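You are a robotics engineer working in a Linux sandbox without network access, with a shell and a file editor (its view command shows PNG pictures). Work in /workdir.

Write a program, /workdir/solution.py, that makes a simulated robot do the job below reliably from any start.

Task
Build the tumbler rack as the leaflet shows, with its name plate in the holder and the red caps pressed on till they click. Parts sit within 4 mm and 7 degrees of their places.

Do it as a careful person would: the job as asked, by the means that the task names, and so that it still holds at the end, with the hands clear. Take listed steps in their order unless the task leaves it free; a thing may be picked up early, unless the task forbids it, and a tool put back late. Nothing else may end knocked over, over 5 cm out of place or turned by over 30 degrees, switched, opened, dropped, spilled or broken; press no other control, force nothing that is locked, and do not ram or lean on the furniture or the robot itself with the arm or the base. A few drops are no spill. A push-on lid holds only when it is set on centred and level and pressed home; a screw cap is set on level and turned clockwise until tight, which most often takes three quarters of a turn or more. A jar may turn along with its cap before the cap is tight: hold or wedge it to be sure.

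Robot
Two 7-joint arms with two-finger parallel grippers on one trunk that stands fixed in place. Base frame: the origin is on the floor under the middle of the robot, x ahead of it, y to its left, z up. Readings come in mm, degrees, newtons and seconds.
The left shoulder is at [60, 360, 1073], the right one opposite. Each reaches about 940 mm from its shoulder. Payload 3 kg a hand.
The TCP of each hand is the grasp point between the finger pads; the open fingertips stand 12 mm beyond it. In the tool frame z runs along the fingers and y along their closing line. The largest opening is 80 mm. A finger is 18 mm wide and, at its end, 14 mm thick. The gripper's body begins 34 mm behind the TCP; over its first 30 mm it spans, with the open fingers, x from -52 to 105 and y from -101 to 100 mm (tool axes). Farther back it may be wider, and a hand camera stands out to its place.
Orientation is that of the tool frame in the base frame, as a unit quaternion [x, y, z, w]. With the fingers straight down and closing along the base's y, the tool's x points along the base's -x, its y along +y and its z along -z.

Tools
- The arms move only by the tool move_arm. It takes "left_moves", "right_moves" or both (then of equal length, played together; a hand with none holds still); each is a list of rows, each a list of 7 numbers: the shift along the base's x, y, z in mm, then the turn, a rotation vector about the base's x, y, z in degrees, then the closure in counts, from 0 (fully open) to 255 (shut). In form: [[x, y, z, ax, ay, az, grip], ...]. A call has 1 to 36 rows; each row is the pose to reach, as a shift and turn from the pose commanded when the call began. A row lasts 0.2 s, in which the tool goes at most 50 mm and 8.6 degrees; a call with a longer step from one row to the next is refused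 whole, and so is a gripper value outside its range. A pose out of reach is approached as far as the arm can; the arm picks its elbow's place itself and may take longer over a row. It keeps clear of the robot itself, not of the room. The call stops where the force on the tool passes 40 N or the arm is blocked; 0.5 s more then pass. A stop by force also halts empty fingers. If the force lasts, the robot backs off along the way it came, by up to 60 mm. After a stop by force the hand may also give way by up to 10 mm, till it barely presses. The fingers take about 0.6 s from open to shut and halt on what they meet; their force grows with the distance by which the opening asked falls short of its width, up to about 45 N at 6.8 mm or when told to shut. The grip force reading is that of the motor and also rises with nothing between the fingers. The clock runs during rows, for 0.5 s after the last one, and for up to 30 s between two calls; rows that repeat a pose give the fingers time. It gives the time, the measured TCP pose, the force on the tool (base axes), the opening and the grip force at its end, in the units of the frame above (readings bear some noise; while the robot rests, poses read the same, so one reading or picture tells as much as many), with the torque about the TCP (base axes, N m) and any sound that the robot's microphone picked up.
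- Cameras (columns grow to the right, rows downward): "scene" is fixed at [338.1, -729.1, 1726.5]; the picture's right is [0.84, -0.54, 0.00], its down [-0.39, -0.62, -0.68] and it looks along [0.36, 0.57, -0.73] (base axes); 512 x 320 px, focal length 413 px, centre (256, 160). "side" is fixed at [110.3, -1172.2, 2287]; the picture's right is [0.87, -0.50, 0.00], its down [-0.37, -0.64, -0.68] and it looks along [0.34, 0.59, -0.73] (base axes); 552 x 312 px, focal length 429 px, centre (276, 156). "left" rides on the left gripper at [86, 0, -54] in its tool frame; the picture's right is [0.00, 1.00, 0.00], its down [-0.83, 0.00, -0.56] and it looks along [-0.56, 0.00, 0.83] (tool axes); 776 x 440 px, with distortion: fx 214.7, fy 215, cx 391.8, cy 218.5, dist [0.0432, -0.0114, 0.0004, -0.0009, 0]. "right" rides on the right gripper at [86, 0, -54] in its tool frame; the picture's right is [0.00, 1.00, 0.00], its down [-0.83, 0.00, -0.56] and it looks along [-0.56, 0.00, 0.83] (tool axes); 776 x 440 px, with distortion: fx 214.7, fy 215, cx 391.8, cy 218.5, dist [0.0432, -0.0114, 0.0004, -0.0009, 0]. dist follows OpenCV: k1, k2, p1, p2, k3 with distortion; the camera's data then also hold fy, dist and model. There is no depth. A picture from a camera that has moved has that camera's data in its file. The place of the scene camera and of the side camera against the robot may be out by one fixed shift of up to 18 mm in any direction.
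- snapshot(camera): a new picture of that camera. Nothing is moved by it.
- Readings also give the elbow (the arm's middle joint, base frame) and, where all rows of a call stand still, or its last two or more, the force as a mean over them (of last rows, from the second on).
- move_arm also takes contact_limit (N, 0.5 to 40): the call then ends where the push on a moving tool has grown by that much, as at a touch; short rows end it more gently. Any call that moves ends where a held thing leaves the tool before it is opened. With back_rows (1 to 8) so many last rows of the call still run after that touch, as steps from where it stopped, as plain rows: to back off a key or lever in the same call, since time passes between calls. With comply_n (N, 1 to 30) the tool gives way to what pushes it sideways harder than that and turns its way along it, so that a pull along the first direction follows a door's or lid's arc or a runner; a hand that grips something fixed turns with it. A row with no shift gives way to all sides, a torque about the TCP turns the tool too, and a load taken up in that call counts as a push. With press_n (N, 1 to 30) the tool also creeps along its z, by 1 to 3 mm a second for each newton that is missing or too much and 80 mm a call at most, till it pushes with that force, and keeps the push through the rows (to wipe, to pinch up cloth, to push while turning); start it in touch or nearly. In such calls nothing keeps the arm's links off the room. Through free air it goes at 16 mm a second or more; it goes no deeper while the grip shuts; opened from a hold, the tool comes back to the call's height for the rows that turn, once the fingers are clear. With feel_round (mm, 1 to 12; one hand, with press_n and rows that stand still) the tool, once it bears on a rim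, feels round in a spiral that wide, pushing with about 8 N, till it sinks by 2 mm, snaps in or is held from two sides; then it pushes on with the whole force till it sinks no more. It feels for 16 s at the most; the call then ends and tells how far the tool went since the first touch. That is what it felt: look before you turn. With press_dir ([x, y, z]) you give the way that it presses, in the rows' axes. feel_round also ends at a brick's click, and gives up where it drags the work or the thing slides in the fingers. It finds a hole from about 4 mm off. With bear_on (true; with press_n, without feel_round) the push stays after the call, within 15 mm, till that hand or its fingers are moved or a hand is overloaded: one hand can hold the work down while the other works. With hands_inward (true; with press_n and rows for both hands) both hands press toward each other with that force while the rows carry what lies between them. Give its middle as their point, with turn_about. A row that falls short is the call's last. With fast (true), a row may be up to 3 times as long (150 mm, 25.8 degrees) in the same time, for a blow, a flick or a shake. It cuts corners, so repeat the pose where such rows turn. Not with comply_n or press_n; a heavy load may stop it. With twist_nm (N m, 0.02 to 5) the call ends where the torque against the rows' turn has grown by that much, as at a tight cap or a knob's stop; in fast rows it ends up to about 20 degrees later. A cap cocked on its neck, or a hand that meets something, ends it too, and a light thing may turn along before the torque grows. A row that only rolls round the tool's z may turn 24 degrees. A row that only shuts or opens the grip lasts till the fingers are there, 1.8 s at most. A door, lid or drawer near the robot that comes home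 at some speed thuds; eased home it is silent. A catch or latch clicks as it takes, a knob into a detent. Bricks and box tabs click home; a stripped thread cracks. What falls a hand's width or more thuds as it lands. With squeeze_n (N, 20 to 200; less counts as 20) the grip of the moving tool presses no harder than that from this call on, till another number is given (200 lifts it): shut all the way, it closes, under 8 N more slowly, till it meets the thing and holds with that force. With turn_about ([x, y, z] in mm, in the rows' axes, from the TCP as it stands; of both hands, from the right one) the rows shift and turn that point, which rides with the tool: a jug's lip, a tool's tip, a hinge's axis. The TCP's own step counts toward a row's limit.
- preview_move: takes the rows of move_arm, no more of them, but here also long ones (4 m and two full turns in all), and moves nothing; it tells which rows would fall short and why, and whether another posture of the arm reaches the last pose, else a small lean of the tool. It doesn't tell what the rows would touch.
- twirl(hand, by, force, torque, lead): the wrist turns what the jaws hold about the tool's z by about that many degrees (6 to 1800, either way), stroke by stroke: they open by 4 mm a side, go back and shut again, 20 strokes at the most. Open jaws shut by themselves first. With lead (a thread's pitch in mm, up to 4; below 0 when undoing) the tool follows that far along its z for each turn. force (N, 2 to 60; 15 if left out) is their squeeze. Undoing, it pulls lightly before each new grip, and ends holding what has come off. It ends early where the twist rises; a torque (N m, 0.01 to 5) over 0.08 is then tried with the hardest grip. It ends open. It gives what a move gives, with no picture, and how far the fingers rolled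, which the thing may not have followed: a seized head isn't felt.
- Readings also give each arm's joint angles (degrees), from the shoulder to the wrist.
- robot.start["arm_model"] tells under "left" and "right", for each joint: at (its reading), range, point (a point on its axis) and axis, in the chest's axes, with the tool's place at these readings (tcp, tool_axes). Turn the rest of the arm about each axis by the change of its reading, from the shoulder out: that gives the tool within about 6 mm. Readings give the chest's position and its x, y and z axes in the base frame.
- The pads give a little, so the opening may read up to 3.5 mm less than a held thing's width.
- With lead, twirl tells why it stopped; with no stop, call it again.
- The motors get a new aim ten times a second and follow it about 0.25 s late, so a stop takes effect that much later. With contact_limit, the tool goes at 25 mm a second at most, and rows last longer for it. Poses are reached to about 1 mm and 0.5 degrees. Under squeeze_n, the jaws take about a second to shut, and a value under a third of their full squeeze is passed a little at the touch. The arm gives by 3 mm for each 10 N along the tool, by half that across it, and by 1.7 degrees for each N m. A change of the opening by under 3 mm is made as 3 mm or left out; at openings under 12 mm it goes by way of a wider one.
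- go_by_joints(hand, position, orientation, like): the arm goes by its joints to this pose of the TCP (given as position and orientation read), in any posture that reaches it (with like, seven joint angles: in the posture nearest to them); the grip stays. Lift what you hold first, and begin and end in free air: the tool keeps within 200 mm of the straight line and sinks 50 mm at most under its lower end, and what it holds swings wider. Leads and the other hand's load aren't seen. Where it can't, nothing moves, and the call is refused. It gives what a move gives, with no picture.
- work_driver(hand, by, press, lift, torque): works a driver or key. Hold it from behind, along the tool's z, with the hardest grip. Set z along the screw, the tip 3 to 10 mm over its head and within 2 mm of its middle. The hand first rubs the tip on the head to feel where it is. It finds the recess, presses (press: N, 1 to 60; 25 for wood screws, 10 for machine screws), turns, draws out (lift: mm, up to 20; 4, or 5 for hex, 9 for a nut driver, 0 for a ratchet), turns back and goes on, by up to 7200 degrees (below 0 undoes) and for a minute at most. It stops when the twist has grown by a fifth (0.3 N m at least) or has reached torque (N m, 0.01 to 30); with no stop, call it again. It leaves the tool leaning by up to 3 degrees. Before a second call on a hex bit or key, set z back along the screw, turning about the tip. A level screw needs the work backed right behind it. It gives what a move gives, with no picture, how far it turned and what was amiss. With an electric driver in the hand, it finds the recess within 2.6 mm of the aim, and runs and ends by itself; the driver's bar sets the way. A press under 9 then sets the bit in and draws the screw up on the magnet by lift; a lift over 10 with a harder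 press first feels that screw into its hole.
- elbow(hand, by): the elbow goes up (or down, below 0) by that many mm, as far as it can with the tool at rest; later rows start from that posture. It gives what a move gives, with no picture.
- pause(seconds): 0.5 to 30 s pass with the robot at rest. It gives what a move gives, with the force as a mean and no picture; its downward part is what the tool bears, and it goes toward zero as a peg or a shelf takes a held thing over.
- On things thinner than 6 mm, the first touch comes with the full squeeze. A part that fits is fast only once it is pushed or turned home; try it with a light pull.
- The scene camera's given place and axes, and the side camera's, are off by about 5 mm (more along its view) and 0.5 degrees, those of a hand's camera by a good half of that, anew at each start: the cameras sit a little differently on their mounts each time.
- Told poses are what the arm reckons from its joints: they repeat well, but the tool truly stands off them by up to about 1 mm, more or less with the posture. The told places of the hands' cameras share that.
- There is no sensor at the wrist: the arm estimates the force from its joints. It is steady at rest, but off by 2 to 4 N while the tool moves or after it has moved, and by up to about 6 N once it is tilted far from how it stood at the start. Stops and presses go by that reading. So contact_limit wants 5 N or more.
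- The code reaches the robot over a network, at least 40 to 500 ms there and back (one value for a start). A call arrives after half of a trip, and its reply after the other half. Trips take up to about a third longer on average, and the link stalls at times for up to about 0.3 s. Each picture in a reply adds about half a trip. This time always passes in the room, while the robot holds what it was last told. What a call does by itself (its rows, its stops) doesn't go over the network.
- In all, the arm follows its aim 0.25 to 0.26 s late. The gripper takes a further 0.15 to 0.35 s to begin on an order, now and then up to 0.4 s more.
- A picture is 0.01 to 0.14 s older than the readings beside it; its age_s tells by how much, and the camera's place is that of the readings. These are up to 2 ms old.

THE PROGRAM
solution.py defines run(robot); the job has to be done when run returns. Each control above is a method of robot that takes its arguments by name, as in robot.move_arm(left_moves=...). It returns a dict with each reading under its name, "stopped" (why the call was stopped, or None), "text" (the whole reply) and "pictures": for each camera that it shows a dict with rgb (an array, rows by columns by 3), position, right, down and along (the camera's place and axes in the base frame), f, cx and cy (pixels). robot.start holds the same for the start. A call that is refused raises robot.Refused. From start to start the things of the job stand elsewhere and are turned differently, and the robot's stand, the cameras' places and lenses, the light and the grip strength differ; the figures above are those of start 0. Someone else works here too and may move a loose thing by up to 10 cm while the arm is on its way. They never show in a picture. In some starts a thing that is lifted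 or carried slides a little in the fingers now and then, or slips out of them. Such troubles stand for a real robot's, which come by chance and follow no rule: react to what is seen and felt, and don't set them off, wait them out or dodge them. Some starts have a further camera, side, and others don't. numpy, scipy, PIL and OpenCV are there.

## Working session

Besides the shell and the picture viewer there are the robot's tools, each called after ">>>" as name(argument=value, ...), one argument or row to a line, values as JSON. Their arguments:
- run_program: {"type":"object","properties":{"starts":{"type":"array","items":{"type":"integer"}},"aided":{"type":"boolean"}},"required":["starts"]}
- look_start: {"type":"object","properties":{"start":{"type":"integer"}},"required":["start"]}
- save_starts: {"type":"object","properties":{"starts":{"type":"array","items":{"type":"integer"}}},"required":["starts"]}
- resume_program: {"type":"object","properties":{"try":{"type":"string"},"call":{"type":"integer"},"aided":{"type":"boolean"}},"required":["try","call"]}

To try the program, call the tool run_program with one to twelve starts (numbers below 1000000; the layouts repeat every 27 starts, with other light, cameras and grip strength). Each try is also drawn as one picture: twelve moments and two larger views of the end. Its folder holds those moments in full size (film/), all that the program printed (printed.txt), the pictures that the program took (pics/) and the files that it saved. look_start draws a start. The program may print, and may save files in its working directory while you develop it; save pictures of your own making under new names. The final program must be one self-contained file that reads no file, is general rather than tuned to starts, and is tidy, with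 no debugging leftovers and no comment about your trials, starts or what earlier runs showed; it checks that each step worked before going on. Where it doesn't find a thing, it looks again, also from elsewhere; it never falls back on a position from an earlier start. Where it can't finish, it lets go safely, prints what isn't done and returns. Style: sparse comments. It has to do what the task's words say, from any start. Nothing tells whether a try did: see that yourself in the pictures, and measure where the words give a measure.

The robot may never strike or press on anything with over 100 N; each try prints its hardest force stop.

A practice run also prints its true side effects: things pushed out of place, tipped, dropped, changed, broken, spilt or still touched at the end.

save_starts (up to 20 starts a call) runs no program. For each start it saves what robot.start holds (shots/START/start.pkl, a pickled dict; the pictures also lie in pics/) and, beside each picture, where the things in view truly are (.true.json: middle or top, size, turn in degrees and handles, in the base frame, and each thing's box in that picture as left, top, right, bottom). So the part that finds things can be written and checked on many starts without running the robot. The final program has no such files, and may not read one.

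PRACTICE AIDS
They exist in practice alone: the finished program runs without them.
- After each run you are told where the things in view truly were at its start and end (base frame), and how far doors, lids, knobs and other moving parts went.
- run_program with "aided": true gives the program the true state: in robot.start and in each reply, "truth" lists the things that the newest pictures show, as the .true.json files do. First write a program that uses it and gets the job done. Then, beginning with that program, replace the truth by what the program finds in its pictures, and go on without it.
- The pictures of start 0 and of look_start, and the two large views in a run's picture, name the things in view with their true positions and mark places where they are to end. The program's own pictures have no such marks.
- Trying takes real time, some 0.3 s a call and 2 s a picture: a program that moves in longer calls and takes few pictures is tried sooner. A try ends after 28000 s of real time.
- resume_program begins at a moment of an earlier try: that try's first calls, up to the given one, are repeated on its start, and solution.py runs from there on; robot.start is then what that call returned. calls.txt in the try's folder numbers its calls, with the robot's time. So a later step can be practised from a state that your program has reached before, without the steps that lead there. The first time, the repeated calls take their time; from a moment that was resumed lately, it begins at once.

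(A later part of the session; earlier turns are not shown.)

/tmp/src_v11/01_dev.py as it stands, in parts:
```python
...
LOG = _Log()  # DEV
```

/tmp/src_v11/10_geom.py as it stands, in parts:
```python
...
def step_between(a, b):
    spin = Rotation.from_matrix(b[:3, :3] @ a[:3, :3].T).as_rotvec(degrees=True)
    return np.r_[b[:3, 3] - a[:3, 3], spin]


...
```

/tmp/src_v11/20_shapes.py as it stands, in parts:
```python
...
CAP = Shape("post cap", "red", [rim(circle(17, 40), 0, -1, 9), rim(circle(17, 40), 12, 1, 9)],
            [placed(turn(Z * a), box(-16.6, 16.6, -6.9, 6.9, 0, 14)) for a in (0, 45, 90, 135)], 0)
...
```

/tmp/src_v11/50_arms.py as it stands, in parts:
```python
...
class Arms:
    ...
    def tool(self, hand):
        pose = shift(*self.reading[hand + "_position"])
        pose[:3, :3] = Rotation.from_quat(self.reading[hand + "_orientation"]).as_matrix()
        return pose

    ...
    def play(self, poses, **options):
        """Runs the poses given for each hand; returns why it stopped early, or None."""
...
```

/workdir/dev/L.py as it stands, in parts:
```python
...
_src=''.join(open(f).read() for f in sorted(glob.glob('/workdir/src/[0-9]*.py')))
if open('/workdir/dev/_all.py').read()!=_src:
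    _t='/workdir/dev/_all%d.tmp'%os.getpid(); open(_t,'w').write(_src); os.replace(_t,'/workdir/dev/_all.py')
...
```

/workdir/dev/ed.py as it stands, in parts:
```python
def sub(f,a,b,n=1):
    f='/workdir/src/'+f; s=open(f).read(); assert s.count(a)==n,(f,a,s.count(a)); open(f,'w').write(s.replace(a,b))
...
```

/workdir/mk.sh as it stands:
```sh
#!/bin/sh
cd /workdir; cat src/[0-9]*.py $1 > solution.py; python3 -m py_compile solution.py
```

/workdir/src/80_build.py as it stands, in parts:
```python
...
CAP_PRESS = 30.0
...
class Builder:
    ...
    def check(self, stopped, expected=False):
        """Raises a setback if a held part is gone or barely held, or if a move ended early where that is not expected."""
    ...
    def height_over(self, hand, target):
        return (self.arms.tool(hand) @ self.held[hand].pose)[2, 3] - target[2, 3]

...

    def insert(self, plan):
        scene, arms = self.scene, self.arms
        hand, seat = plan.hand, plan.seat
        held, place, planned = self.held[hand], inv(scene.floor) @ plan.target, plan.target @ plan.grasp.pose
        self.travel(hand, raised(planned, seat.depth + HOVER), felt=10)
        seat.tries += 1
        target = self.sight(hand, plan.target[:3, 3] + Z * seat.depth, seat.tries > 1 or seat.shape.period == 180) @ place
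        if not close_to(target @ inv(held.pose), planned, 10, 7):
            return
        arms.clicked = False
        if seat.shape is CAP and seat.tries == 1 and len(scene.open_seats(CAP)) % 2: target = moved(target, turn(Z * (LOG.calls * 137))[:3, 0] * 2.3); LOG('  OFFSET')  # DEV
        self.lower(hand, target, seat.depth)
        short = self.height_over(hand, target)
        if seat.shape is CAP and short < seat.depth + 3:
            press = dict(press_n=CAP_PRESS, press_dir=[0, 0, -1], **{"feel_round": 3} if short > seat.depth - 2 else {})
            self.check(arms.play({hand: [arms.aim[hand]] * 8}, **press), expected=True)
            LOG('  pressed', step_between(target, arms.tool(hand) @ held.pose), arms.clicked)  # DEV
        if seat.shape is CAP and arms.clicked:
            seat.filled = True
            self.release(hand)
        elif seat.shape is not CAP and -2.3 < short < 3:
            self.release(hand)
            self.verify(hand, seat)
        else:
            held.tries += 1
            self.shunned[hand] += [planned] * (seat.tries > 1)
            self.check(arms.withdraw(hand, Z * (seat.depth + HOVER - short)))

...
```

```bash
cd /workdir && python3 - <<'E'
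import sys; sys.path.insert(0,'/workdir/dev')
from ed import *
sub(B,'''        short = self.height_over(hand, target)
        if seat.shape is CAP and short < seat.depth + 3:
            press = dict(press_n=CAP_PRESS, press_dir=[0, 0, -1], **{"feel_round": 3} if short > seat.depth - 2 else {})
            self.check(arms.play({hand: [arms.aim[hand]] * 8}, **press), expected=True)
            LOG('  pressed', step_between(target, arms.tool(hand) @ held.pose), arms.clicked)  # DEV
''','''        if seat.shape is CAP:
            if -2 < self.height_over(hand, target) - seat.depth < 3:
                self.press(hand, feel_round=5)
            if self.height_over(hand, target) - seat.depth <= -2 and not arms.clicked:
                self.press(hand)
            LOG('  pressed', step_between(target, arms.tool(hand) @ held.pose), arms.clicked)  # DEV
        short = self.height_over(hand, target)
''')
sub(B,'''    def insert(self, plan):''','''    def press(self, hand, **options):
        stopped = self.arms.play({hand: [self.arms.aim[hand]] * 8}, press_n=CAP_PRESS, press_dir=[0, 0, -1], **options)
        self.check(stopped, expected=True)

    def insert(self, plan):''')
E
./mk.sh; cat src/60_scene.py
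```

```text
# ---------------------------------------------------------------- what is where

class Part:
    def __init__(self, shape, pose):
        self.shape, self.pose, self.tries = shape, pose, 0

    @property
    def boxes(self):
        return placed(self.pose, self.shape.boxes)

    @property
    def middle(self):
        return apply(self.pose, self.shape.middle)


class Seat(Part):
    """A part's place in the floor's frame; depth is the way from its first touch to home."""

    def __init__(self, shape, depth, x, y, z, yaw=0.0):
        super().__init__(shape, upright(x, y, z, yaw))
        self.depth, self.filled = depth, False

    def misfit(self, pose):
        return norm(apply(pose, self.shape.middle) - self.middle) + np.radians(tilt_of(pose)) * self.shape.high[0] / 2

    def holds(self, pose):
        """Whether a part so posed is at least partly in this seat."""
        offs = pose[:3, 3] - self.pose[:3, 3], apply(pose, self.shape.middle) - self.middle
        return (tilt_of(pose) < (45 if self.shape is PLATE else 20)
                and any(norm(off[:2]) < 8 and -4 < off[2] < self.depth for off in offs))


def lies_over(points, pose, shape):
    return (abs(apply(inv(pose), points)[..., :2]) < shape.high[:2]).all(-1)


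def rack_seats():
    foot = FLOOR_TOP - TENON
    return ([Seat(PLATE, TENON, -142, 0, foot, 90)]
            + [Seat(POST, TENON, x, y, foot) for x, y in square(POST_PITCH)]
            + [Seat(WALL, 80, x, y, FLOOR_TOP, 90 * bool(x)) for x, y in fourfold([(POST_PITCH, 0)])]
            + [Seat(LOWER, 79, x, 0, FLOOR_TOP, 90) for x in (-NOTCH, NOTCH)]
            + [Seat(UPPER, 79, 0, y, FLOOR_TOP) for y in (-NOTCH, NOTCH)]
            + [Seat(CAP, PEG_TOP - POST_TOP, x, y, foot + POST_TOP) for x, y in square(POST_PITCH)])


# What stands on the mats, in a mat's frame, and the furniture, from the table's front right corner.
PANEL_SLOTS = [shift(0, 31 * (k - 3.5), MAT_TOP) for k in range(8)]
PLATE_SLOT = upright(-90, 0, MAT_TOP, 90)
COMBS = join(box(x - 9, x + 9, -117, 117, 0, 34) for x in (-74, 74))
NESTS = join([box(77, 103, y - 13, y + 13, 0, 26.5) for y in (-93, -31, 31, 93)] + [box(-98, -82, -26, 26, 0, 22)])
TABLE_TOP = box(0, 800, 0, 1250, -60, 0)
FURNITURE = join([box(275, 600, -200, 23, 0, 86), box(330, 560, -200, -60, 0, 180), box(368, 520, 1010, 1250, 0, 50),
                  box(40, 285, 1108, 1250, 0, 60), placed(shift(x=412) @ turn(Y * 30), box(0, 10, 280, 800, 0, 330))])
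LAUNDRY = {"red": box(290, 590, -330, -25, 0, 150), "green": join([box(60, 270, 1005, 1108, 0, 4), FURNITURE[3:4]])}


class Scene:
    def __init__(self, arms):
        self.arms = arms
        self.mounts = dict.fromkeys(HANDS, MOUNT)
        self.seats, self.loose, self.mats = rack_seats(), [], {}
        self.floor = self.corner = None
        self.panel_lost = False  # it might be standing on top of the rack
        self.rack_missed = 0  # in how many pictures in a row

    @property
    def ground(self):
        return join([placed(self.corner, TABLE_TOP)] + [placed(mat, MAT.boxes) for mat in self.mats.values()])

    @property
    def fixtures(self):
        return join(map(placed, (self.mats["left"], self.mats["right"], self.corner), (COMBS, NESTS, FURNITURE)))

    @property
    def clutter(self):
        return grown(placed(self.corner, join([FURNITURE, LAUNDRY["green"]])), 8)

    def look(self, hand):
        picture = self.arms.robot.snapshot(camera=hand)["pictures"][hand]
        tool = self.arms.tool(hand)
        fingers = placed(tool, grown(join([finger_boxes(self.arms.gap(hand) + 4), PALM[:1]]), 2))
        view = View(picture, tool @ self.mounts[hand], join([fingers, self.arms.boxes(OTHER[hand])]))
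        view.hand, view.tool = hand, tool
        LOG.view(view, self)  # DEV
        return view

    def level(self, points):
        on_mat = sum(lies_over(points, mat, MAT) for mat in self.mats.values())
        return TABLE + np.maximum(FLOOR_TOP * lies_over(points, self.floor, FLOOR), MAT_TOP * on_mat)

    def is_safe(self, point):
        """Whether a part lying there is well on the table and within reach."""
        return (apply(inv(self.corner), point)[:2] > 35).all() and point[0] < 920

    def rack(self):
        """The floor with the parts that sit on it."""
        parts = [seat for seat in self.seats if seat.filled]
        return Shape("rack", "tan", [FLOOR.edges, HOLDER.edges] + [placed_edges(p.pose, p.shape.edges) for p in parts],
                     [FLOOR.boxes] + [p.boxes for p in parts])

    def rack_boxes(self):
        return placed(self.floor, join([FLOOR.boxes] + [seat.boxes for seat in self.seats if seat.filled]))

    def work_place(self):
        """Where the floor is best built on: squared up, as near as it is borne, and between the mats."""
        pose = upright(0, 0, self.floor[2, 3], 90 * round(yaw_of(self.floor) / 90))
        outline = apply(pose, corners(FLOOR.boxes))
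        right = apply(self.mats["right"], corners(MAT.boxes))[:, 1].max() - outline[:, 1].min() + 14
        left = apply(self.mats["left"], corners(MAT.boxes))[:, 1].min() - outline[:, 1].max() - 14
        x = self.corner[0, 3] + 12 - min(apply(pose, seat.middle)[0] for seat in self.seats)
        return shift(min(x, self.floor[0, 3]), np.clip(0, right, left) if right < left else (right + left) / 2) @ pose

    def parts(self, without=None):
        seated = [Part(s.shape, self.floor @ s.pose) for s in self.seats if s.filled and s is not without]
        return [Part(FLOOR, self.floor)] + seated + [part for part in self.loose if part is not without]

    def screens(self, without=None):
        return join([self.fixtures] + [part.boxes for part in self.parts(without)])

    def obstacles(self):
        if self.corner is None:
            return NO_BOXES
        return join([self.ground, self.screens()]
                    + [placed(self.floor, box(-150, 150, -150, 150, 0, 195))] * self.panel_lost)

    def open_seats(self, shape):
        return [seat for seat in self.seats if seat.shape is shape and not seat.filled]

    def plate_slots(self):
        return self.mats["right"] @ PLATE_SLOT, self.floor @ self.seats[0].pose

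    def at_hand(self, shape):
        return [part for part in self.loose if part.shape is shape]

    def missing(self, shape):
        return len(self.open_seats(shape)) - len(self.at_hand(shape))

    def map_table(self, views):
        """Finds the floor, the mats and the table's corner, and sets the cameras right by the floor."""
        fits = [(view, find_floor(view)) for view in views]
        fits = [(view, fit.pose) for view, fit in fits if fit.score > 0.68 and fit.count > 300]
        if any(sum(view.hand == hand for view, _ in fits) < 2 for hand in HANDS):
            raise Setback("the rack floor is not found")
        fits = [(view, pose @ turn(Z * 90 * round(wrap(yaw_of(fits[0][1]) - yaw_of(pose)) / 90))) for view, pose in fits]
        sides = [turn(Z * yaw) for yaw in (0, 90, 180, 270)]
        scores = [sum(Fit(HOLDER, pose @ side, [view], (0.5, 0.5, 0.5, 0.1, 0.1, 0.1), reaches=(2,)).score ** 2
                      for view, pose in fits) for side in sides]
        LOG('holder', np.array(scores))  # DEV
        side = sides[int(np.argmax(scores))]
        self.mounts, self.floor, misfit = calibrate([(v.hand, v.tool, inv(v.camera) @ pose @ side) for v, pose in fits])
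        if misfit > 6 or max(scores) < 1.3 * sorted(scores)[-2]:
            raise Setback("the pictures of the rack floor do not agree")
        for view in views:
            view.camera = view.tool @ self.mounts[view.hand]
        for hand, side in SIDE.items():
            fit = find_mat(views, sorted((0, 640 * side)), placed(self.floor, FLOOR.boxes))
            LOG('mat', fit.pose, fit.score)  # DEV
            if fit.score < 0.3:
                raise Setback(f"the {hand} mat is not found")
            self.mats[hand] = fit.pose
        self.corner = shift(*[find_table_edge(views, self.mats["right"], *ways) for ways in ((X, -Y), (Y, -X))], TABLE)

    def follow_mats(self, views):
        """Notes where a mat and the parts on it now lie if it has been pushed."""
        screens = join(part.boxes for part in self.parts())
        for hand, mat in self.mats.items():
            known = Fit(MAT, mat, views, (1, 1, 0.1, 0.01, 0.01, 0.3), screens, (2,))
            found = find_mat(views, mat[1, 3] + [-260, 260], screens)
            LOG('  mat', hand, known.score, known.count, found.score, step_between(mat, found.pose))  # DEV
            if (min(known.count, found.count) > 150 and found.score > max(1.4 * known.score, 0.5)
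                    and close_to(found.pose, mat, 120, 20)):
                self.mats[hand] = found.pose
                for part in self.loose:
                    if lies_over(part.middle, mat, MAT):
                        part.pose = found.pose @ inv(mat) @ part.pose

    def clashes(self, shape, pose, slack):
        """The known parts that the shape would run into; on the rack, panels of different kinds may interlock."""
        return [part for part in self.parts() if clearance(placed(pose, shape.boxes), part.boxes) < -slack
                and (part in self.loose or part.shape is shape or not (shape in PANELS and part.shape in PANELS))]

    def has_room(self, shape, pose, slack):
        """Whether the shape could be there, given that loose parts of other shapes may have been pushed aside."""
        return (clearance(placed(pose, shape.boxes), self.ground) > -slack
                and all(part in self.loose and part.shape is not shape for part in self.clashes(shape, pose, slack)))

    def accept(self, shape, fit, views, least=0.5):
        """Notes a fitted part as loose or as sitting in a seat, if the fit is to be believed."""
        part = Part(shape, right_way_up(fit.pose, views) if shape is CAP else fit.pose)
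        if shape is PLATE and not any(close_to(part.pose, slot, 6, 5) for slot in self.plate_slots()):
            name = lettering(part.pose, views, self.screens())
            part.pose = part.pose @ PLATE.swung(Y * 180 * (name < 0))
            LOG('  ink', 100 * name)  # DEV
            least = 0.72 if abs(name) > 0.015 else np.inf
        seats = [seat for seat in self.open_seats(shape) if seat.holds(inv(self.floor) @ part.pose)]
        clashes = self.clashes(shape, fit.pose, 4)
        plain = fit.score + coloured(shape, fit.pose, views, self.screens()) > 1.55 and fit.count > 120
        room = self.has_room(shape, fit.pose, 8) if plain else self.has_room(shape, fit.pose, 4) and not clashes
        good = fit.score > least and fit.count > 30 and is_there(shape, fit, views, self.screens()) and bool(seats or room)
        LOG('  found' if good else '  not', shape.name, part.pose, fit.score, fit.count, coloured(shape, fit.pose, views, self.screens()), len(seats), [p.shape.name for p in clashes])  # DEV
        if good and seats and shape is not CAP and seats[0].misfit(inv(self.floor) @ part.pose) < 3:
            seats[0].filled = True
        elif good:
            later = STEPS[STEPS.index(shape) + 1:]
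            self.loose = [other for other in self.loose if other not in clashes or other.shape not in later] + [part]
        return good

    def find_in_stands(self, views):
        """Looks for the panels in their comb, and for the plate in its stand and in its holder."""
        def nearest(pose):
            return sorted(views, key=lambda view: norm(view.eye - pose[:3, 3]))[:3]

        slots, near = [self.mats["left"] @ slot for slot in PANEL_SLOTS], nearest(self.mats["left"])
        for slot in slots:
            others = join(placed(other, WALL.boxes) for other in slots if other is not slot)
            shape = max(PANELS, key=lambda s: coloured(s, slot, near, others))
            if self.missing(shape) > 0 and not self.clashes(shape, slot, 1):
                fit = polished(shape, lambda pose: Fit(shape, pose, near, (4, 3, 1, 1, 0.5, 2), others, (3, 2)),
                               [slot], (0, 1))
                if abs((inv(slot) @ fit.pose)[1, 3]) < 5:
                    self.accept(shape, fit, near, 0.38)
        stand, holder = self.plate_slots()
        if self.missing(PLATE) > 0:
            guesses = [stand @ shift(y=y) for y in (-3, 0, 3)]
            self.accept(PLATE, fit_loose(PLATE, guesses, nearest(stand), self.screens(), self.level), nearest(stand), 0.6)
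        if self.missing(PLATE) > 0:
            self.accept(PLATE, fit_seated(PLATE, holder, nearest(holder), self.screens()), nearest(holder), 0.7)

    def evidence(self, shape, view):
        """Per pixel: a vote on a further part of this shape, and the distance up to which it holds."""
        screens = self.screens()
        if shape is PLATE:
            image = white_evidence(view, self.ground[:1], join([self.ground[1:], screens]), self.clutter)
        else:
            laundry = placed(self.corner, LAUNDRY.get(shape.colour, NO_BOXES))
            image = colour_evidence(view, shape.colour,
                                    join([laundry] + [p.boxes for p in self.parts() if p.shape is shape]))
        if shape in (POST, PLATE):
            grid, bare = grid_seen(view, self.floor)
            image[view.shows(placed(self.floor, grown(FLOOR.boxes, 1))) & ~grid & ((image > 0) | (shape is POST))] = 0
            image[bare] = -1
        return np.dstack([cv2.GaussianBlur(np.float32(image), (0, 0), 1.2),
                          view.distances(join([view.screens, screens])) + 6])

    def find_scattered(self, shape, views, around, radius):
        space = apply(self.corner, lattice((0, 0, 0), (470, 1120, 170 if shape in PANELS else 130), 5.0).reshape(-1, 3))
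        space = space[norm(space[:, :2] - around[:2]) < radius]
        space = space[~inside(space, grown(placed(self.corner, FURNITURE), [8, 8, 50]))]
        while self.missing(shape) > 0:
            screens = self.screens()
            images = [self.evidence(shape, view) for view in views]
            poses = [pose for group in likely_poses(shape, views, images, space, self.level)
                     for pose in [p for p in group if self.has_room(shape, p, 10 + shape.size[2] / 2)
                                  and coloured(shape, p, views, screens) > 0.4][:2]]
            groups = [variants(shape, pose, self.level) for pose in poses]
            if shape is PLATE:
                groups += plates_on_edge(views, self.floor, self.clutter, (space[:, 1].min(), space[:, 1].max()))
                groups += [[slot @ shift(x, 0, z) @ PLATE.swung(Y * spin)
                            for x, z, spin in lattice((-8, 7, -32), (8, 15, 32), 8).reshape(-1, 3)]
                           for slot in self.plate_slots()]
            fits = [best_fit(fit_anywhere(shape, guess, views, (4, 4, 4, 4, 4, 8), screens) for guess in group)
                    for group in groups]
            fits = sorted((fit for fit in fits if fit.count > 30 and self.has_room(shape, fit.pose, 8)),
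                          key=lambda fit: -fit.score)
            finals = (best_fit(fit_loose(shape, [end], views, screens, self.level) for end in either_end(shape, fit.pose))
                      for fit in fits[:3])
            if not any(self.accept(shape, fit, views, 0.5 + (shape in PANELS) * 18 / (fit.count + 1)) for fit in finals):
                return

    def forget_absent(self, views):
        for part in list(self.loose):
            screens = self.screens(part)
            seen = sum(view.sees(apply(part.pose, part.shape.skin), screens)[1].mean() for view in views)
            if seen > 0.5 and coloured(part.shape, part.pose, views, screens) < 0.25:
                LOG('  forget', part.shape.name, part.pose)  # DEV
                self.loose.remove(part)

    def register(self, view, point, screens=NO_BOXES, just_seen=False):
        """The floor's pose as this picture has it, most exact near the point; if just seen, a poor fit will do."""
        rack = self.rack()
        screens = join([screens] + [part.boxes for part in self.loose])

        def fit_from(pose):
            return Fit(rack, pose, [view], (3, 3, 1.5, 0.2, 0.2, 1), screens, frame=shift(*point))

        fit = fit_from(self.floor)
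        if fit.count < 25:
            LOG('  register blind')  # DEV
            return self.floor
        enough = plain = 0.62
        if fit.score < plain:
            enough = np.clip(1.55 * np.median([fit_from(shift(*off) @ self.floor).score for off in circle(14, 5)]),
                             0.42, plain)
            fit = best_fit([fit] + [fit_from(shift(*off) @ self.floor) for off in circle(2, 4)])
        if len(self.open_seats(WALL)) > 2:
            fit = on_right_bars(fit_from, fit)
        if just_seen and fit.score > 0.3 and close_to(fit.pose, self.floor, 5, 1.5):
            LOG('  register again', view.hand, fit.score, enough, fit.count, step_between(self.floor, fit.pose))  # DEV
            return fit.pose
        if fit.score < plain:
            found = find_floor(view, rack, yaw_of(self.floor)).pose
            found = polished(rack, fit_from, [fit.pose, upright(*found[:2, 3], TABLE, yaw_of(found))], (0, 1, 5))
            if fit.score < enough or found.score > fit.score + 0.08 and found.count > 200:
                fit, enough = found, max(enough, 0.52)
        LOG('  register', view.hand, fit.score, enough, fit.count, step_between(self.floor, fit.pose))  # DEV
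        self.rack_missed = self.rack_missed + 1 if fit.score < enough else 0
        if self.rack_missed:
            raise Setback("the rack is not seen")
        at = apply(inv(fit.pose), point)
        self.floor = upright(*point[:2], TABLE, yaw_of(fit.pose)) @ shift(*-at[:2])
        return fit.pose

    def shows_rack(self, view, point, screens=NO_BOXES):
        try:
            self.register(view, point, screens)
        except Setback:
            return False
        return True

    def aligned(self, views, point, screens):
        """Those of the pictures that show the rack, with their cameras set right by it."""
        for view in views:
            with contextlib.suppress(Setback):
                seen = self.register(view, point, screens, just_seen=True)
                view.camera = self.floor @ inv(seen) @ view.camera
                yield view

    def confirm(self, view, part):
        """Measures a loose part anew; where the fingers hide its edges, its colour will do."""
        screens = self.screens(part)
        lean = 0.7 if norm(step_between(part.pose, rested(part.shape, part.pose, self.level))) < 4 else 2

        def fit_from(pose):
            return Fit(part.shape, pose, [view], (2.5, 2.5, 1, lean, lean, 4), screens, frame=shift(*part.middle))

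        fit = best_fit(fit_from(shift(*off) @ part.pose) for off in [(0, 0), *circle(3, 4)])
        LOG('  confirm', part.shape.name, fit.score, fit.count, coloured(part.shape, fit.pose, [view], screens), step_between(part.pose, fit.pose))  # DEV
        if is_there(part.shape, fit, [view], screens):
            part.pose = fit.pose
        elif fit.count > 10 or coloured(part.shape, part.pose, [view], screens) < 0.9:
            raise Setback(f"the {part.shape.name} is no longer where it was")

    def inspect(self, views, seat):
        """The part as it sits at a seat, and by how much it is out of place; None if there is none."""
        def fit_from(pose):
            return Fit(shape, pose, views, (1, 1, 3, 2, 2, 2), screens, (4, 2), pose)

        shape, screens, home = seat.shape, self.screens(seat), self.floor @ seat.pose
        seated = fit_seated(shape, home, views, screens)
        fit = polished(shape, fit_from, [raised(home, z) for z in np.arange(0, seat.depth + 5, 5)], (2, 3, 4))
        LOG('  seated', seated.score, 'free', fit.score, step_between(home, fit.pose))  # DEV
        fit = seated if seated.score > fit.score - 0.12 else fit
        off = step_between(home @ shift(*shape.middle), fit.pose @ shift(*shape.middle))  # DEV
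        LOG('  inspect', shape.name, fit.score, fit.count, coloured(shape, fit.pose, views, screens), off)  # DEV
        if is_there(shape, fit, views, screens):
            return Part(shape, fit.pose), seat.misfit(inv(self.floor) @ fit.pose)
        return None, np.inf
```

```bash
cd /workdir && cat > dev/t74.py <<'E'
import glob,re,collections,sys
import numpy as np
np.set_printoptions(suppress=True,precision=0,linewidth=200)
def arr(s): return np.array(s.split(),float)
n=0;seen=set()
for f in sorted(glob.glob('/workdir/runs/0[234]*/log.txt')):
    L=open(f).read().split('\n'); run=f.split('/')[3]
    if run<'025': continue
    n+=1
    for i,l in enumerate(L):
        m=re.match(r'(PLAN| plan) (\w+ \w+) (\w+)',l)
        if m: plan=l
        if l.startswith('PLAN'): first=l
        m=re.match(r'SETBACK the (.*) slipped out',l)
        if m and sys.argv[1] in m[1]:
            j=max(k for k in range(i) if L[k].startswith('      #'))
            a=re.findall(r'\[(.*?)\]',L[j]); at=arr(a[0])+arr(a[2])[:3]
            p=re.findall(r'\[(.*?)\]',plan); q=re.findall(r'\[(.*?)\]',first)
            found=next((x for x in L[i:] if x.startswith('  found '+m[1])),'')
            done='built' in open(f.replace('log.txt','printed.txt')).read()
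            print(run,'from',arr(q[0]),'to',arr(p[1]),'at',at,'found',re.sub(' +',' ',found)[16:70],done)
print(n)
E
python3 dev/t74.py cap
```

```text
027_start64 from [ 777. -491.  740.] to [584. 120. 844.] at [ 705. -228.  791.] found [ 722.9 -288.2 748.3] yaw -1.8 tilt 0.0 0.84 111 0.98  True
029_start1 from [ 822. -381.  748.] to [814. 122. 844.] at [ 821. -380.  793.] found [ 820.4 -320.4 748.4] yaw 0.6 tilt 0.0 0.86 112 0.97 0 True
029_start12 from [ 922. -266.  748.] to [580. 160. 844.] at [ 922. -265.  791.] found [ 722.4 -142.2 748.1] yaw 99.8 tilt 0.0 0.94 111 0.99  False
029_start12 from [ 852. -172.  748.] to [585. -76. 844.] at [ 657. -122.  866.] found [ 659.5 -142.9 762.8] yaw 1.4 tilt 82.1 0.89 102 0.98  False
029_start15 from [ 766. -173.  748.] to [580. 118. 844.] at [581. 118. 878.] found [579.7 117.5 845.9] yaw -0.7 tilt 0.7 0.79 105 0.98 1  True
029_start15 from [ 871. -418.  748.] to [ 589. -119.  844.] at [ 869. -424.  791.] found [ 829.1 -401. 747.9] yaw 0.1 tilt 0.0 0.90 111 0.98 0  True
032_start0 from [ 770. -425.  746.] to [816. 124. 844.] at [ 769. -429.  790.] found [816.9 124.1 844.7] yaw -2.8 tilt 1.2 0.78 101 0.91 1  True
032_start0 from [ 775. -254.  748.] to [ 826. -111.  844.] at [ 774. -253.  791.] found [ 821.5 -143. 758.9] yaw 35.7 tilt 160.4 0.82 106 0.85 True
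032_start0 from [ 800. -382.  748.] to [580. 115. 844.] at [ 801. -383.  789.] found [ 751.6 -286.5 748.1] yaw 3.2 tilt 0.0 0.90 117 0.98 0 True
032_start0 from [ 788. -169.  760.] to [ 680. -205. 1028.] at [ 788. -166.  789.] found [ 752.2 -157. 740. ] yaw 4.2 tilt 0.0 0.84 112 0.93 0  True
032_start17 from [ 798. -407.  749.] to [ 555. -112.  844.] at [ 798. -407.  790.] found [ 668.5 -247.8 755.6] yaw -1.8 tilt 27.0 0.89 107 1.00 True
032_start22 from [ 771. -254.  749.] to [ 814. -129.  844.] at [ 815. -128.  882.] found [ 814.2 -128.6 846.6] yaw 0.7 tilt 2.4 0.86 106 0.93 1 True
033_start1 from [ 822. -381.  748.] to [812. 120. 844.] at [ 821. -381.  793.] found [ 901.9 -395.9 748.2] yaw 17.3 tilt 0.0 0.88 61 0.94 0 False
033_start10 from [ 764. -317.  749.] to [ 817. -120.  844.] at [ 817. -120.  880.] found [ 817.1 -119.7 845.8] yaw 1.2 tilt 2.0 0.78 105 0.91 1 True
033_start16 from [ 796. -376.  749.] to [578. 119. 844.] at [ 796. -375.  790.] found [ 636.6 -153.7 747.8] yaw -1.8 tilt 25.2 0.83 111 0.95 False
033_start16 from [ 836. -438.  741.] to [578. 119. 844.] at [ 630. -113.  881.] found [ 636.6 -153.7 747.8] yaw -1.8 tilt 25.2 0.83 111 0.95 False
033_start2 from [ 775. -378.  749.] to [813. 122. 844.] at [ 775. -379.  794.] found [ 781.9 -274.3 748.4] yaw 1.9 tilt 0.0 0.92 114 0.99 0 True
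033_start2 from [ 844. -414.  749.] to [ 583. -120.  844.] at [ 844. -416.  791.] found [ 844.7 -414.5 748.3] yaw 0.1 tilt 0.0 0.92 112 0.98 0 True
033_start20 from [ 933. -329.  747.] to [592. 237. 740.] at [ 934. -328.  790.] found [ 818.8 -226.5 747.9] yaw 0.2 tilt 0.1 0.91 109 0.99 0 True
033_start23 from [ 776. -478.  748.] to [600.  71. 844.] at [ 775. -478.  790.] found [ 915. -438.2 747.5] yaw -19.3 tilt 9.2 0.84 102 0.75  False
033_start5 from [ 774. -369.  748.] to [816. 122. 844.] at [ 774. -367.  793.] found [ 783.3 -181.1 753.3] yaw 8.5 tilt 179.9 0.87 118 0.93 False
033_start5 from [ 761. -487.  740.] to [ 822. -113.  844.] at [ 761. -487.  783.] found [ 767.2 -444.4 747.9] yaw 16.4 tilt 0.0 0.90 110 1.00  False
033_start5 from [ 939. -378.  745.] to [580. 115. 844.] at [ 935. -377.  789.] found [ 739.7 -228.1 748.4] yaw -16.7 tilt 0.0 0.90 116 0.99 False
033_start5 from [ 783. -181.  753.] to [ 680. -206. 1030.] at [ 783. -180.  780.] found  False
038_start1051 from [ 792. -407.  748.] to [832. 102. 844.] at [ 792. -408.  793.] found [ 786.9 -408.4 747.8] yaw -17.2 tilt 0.1 0.95 110 0.98 True
038_start1142 from [ 766. -172.  748.] to [ 822. -106.  844.] at [ 765. -172.  796.] found [ 759.6 -185.7 748.1] yaw -0.1 tilt 0.0 0.92 119 0.99  True
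93
```

```bash
cd /workdir && python3 final.py && ./mk.sh && python3 -c "
print([1200+27*k+(l-1200)%27 for k,l in enumerate((1,2,4,6,7,9,11,13,15,16,18,21))])"; df -h /workdir | tail -1; du -sh runs
```

```text
2234 lines; longest 124 ; over 125: 0
[1216, 1244, 1273, 1302, 1330, 1359, 1388, 1390, 1419, 1447, 1476, 1506]
/dev/vda        252G  7.6G   74G  10% /
6.0G	runs
```

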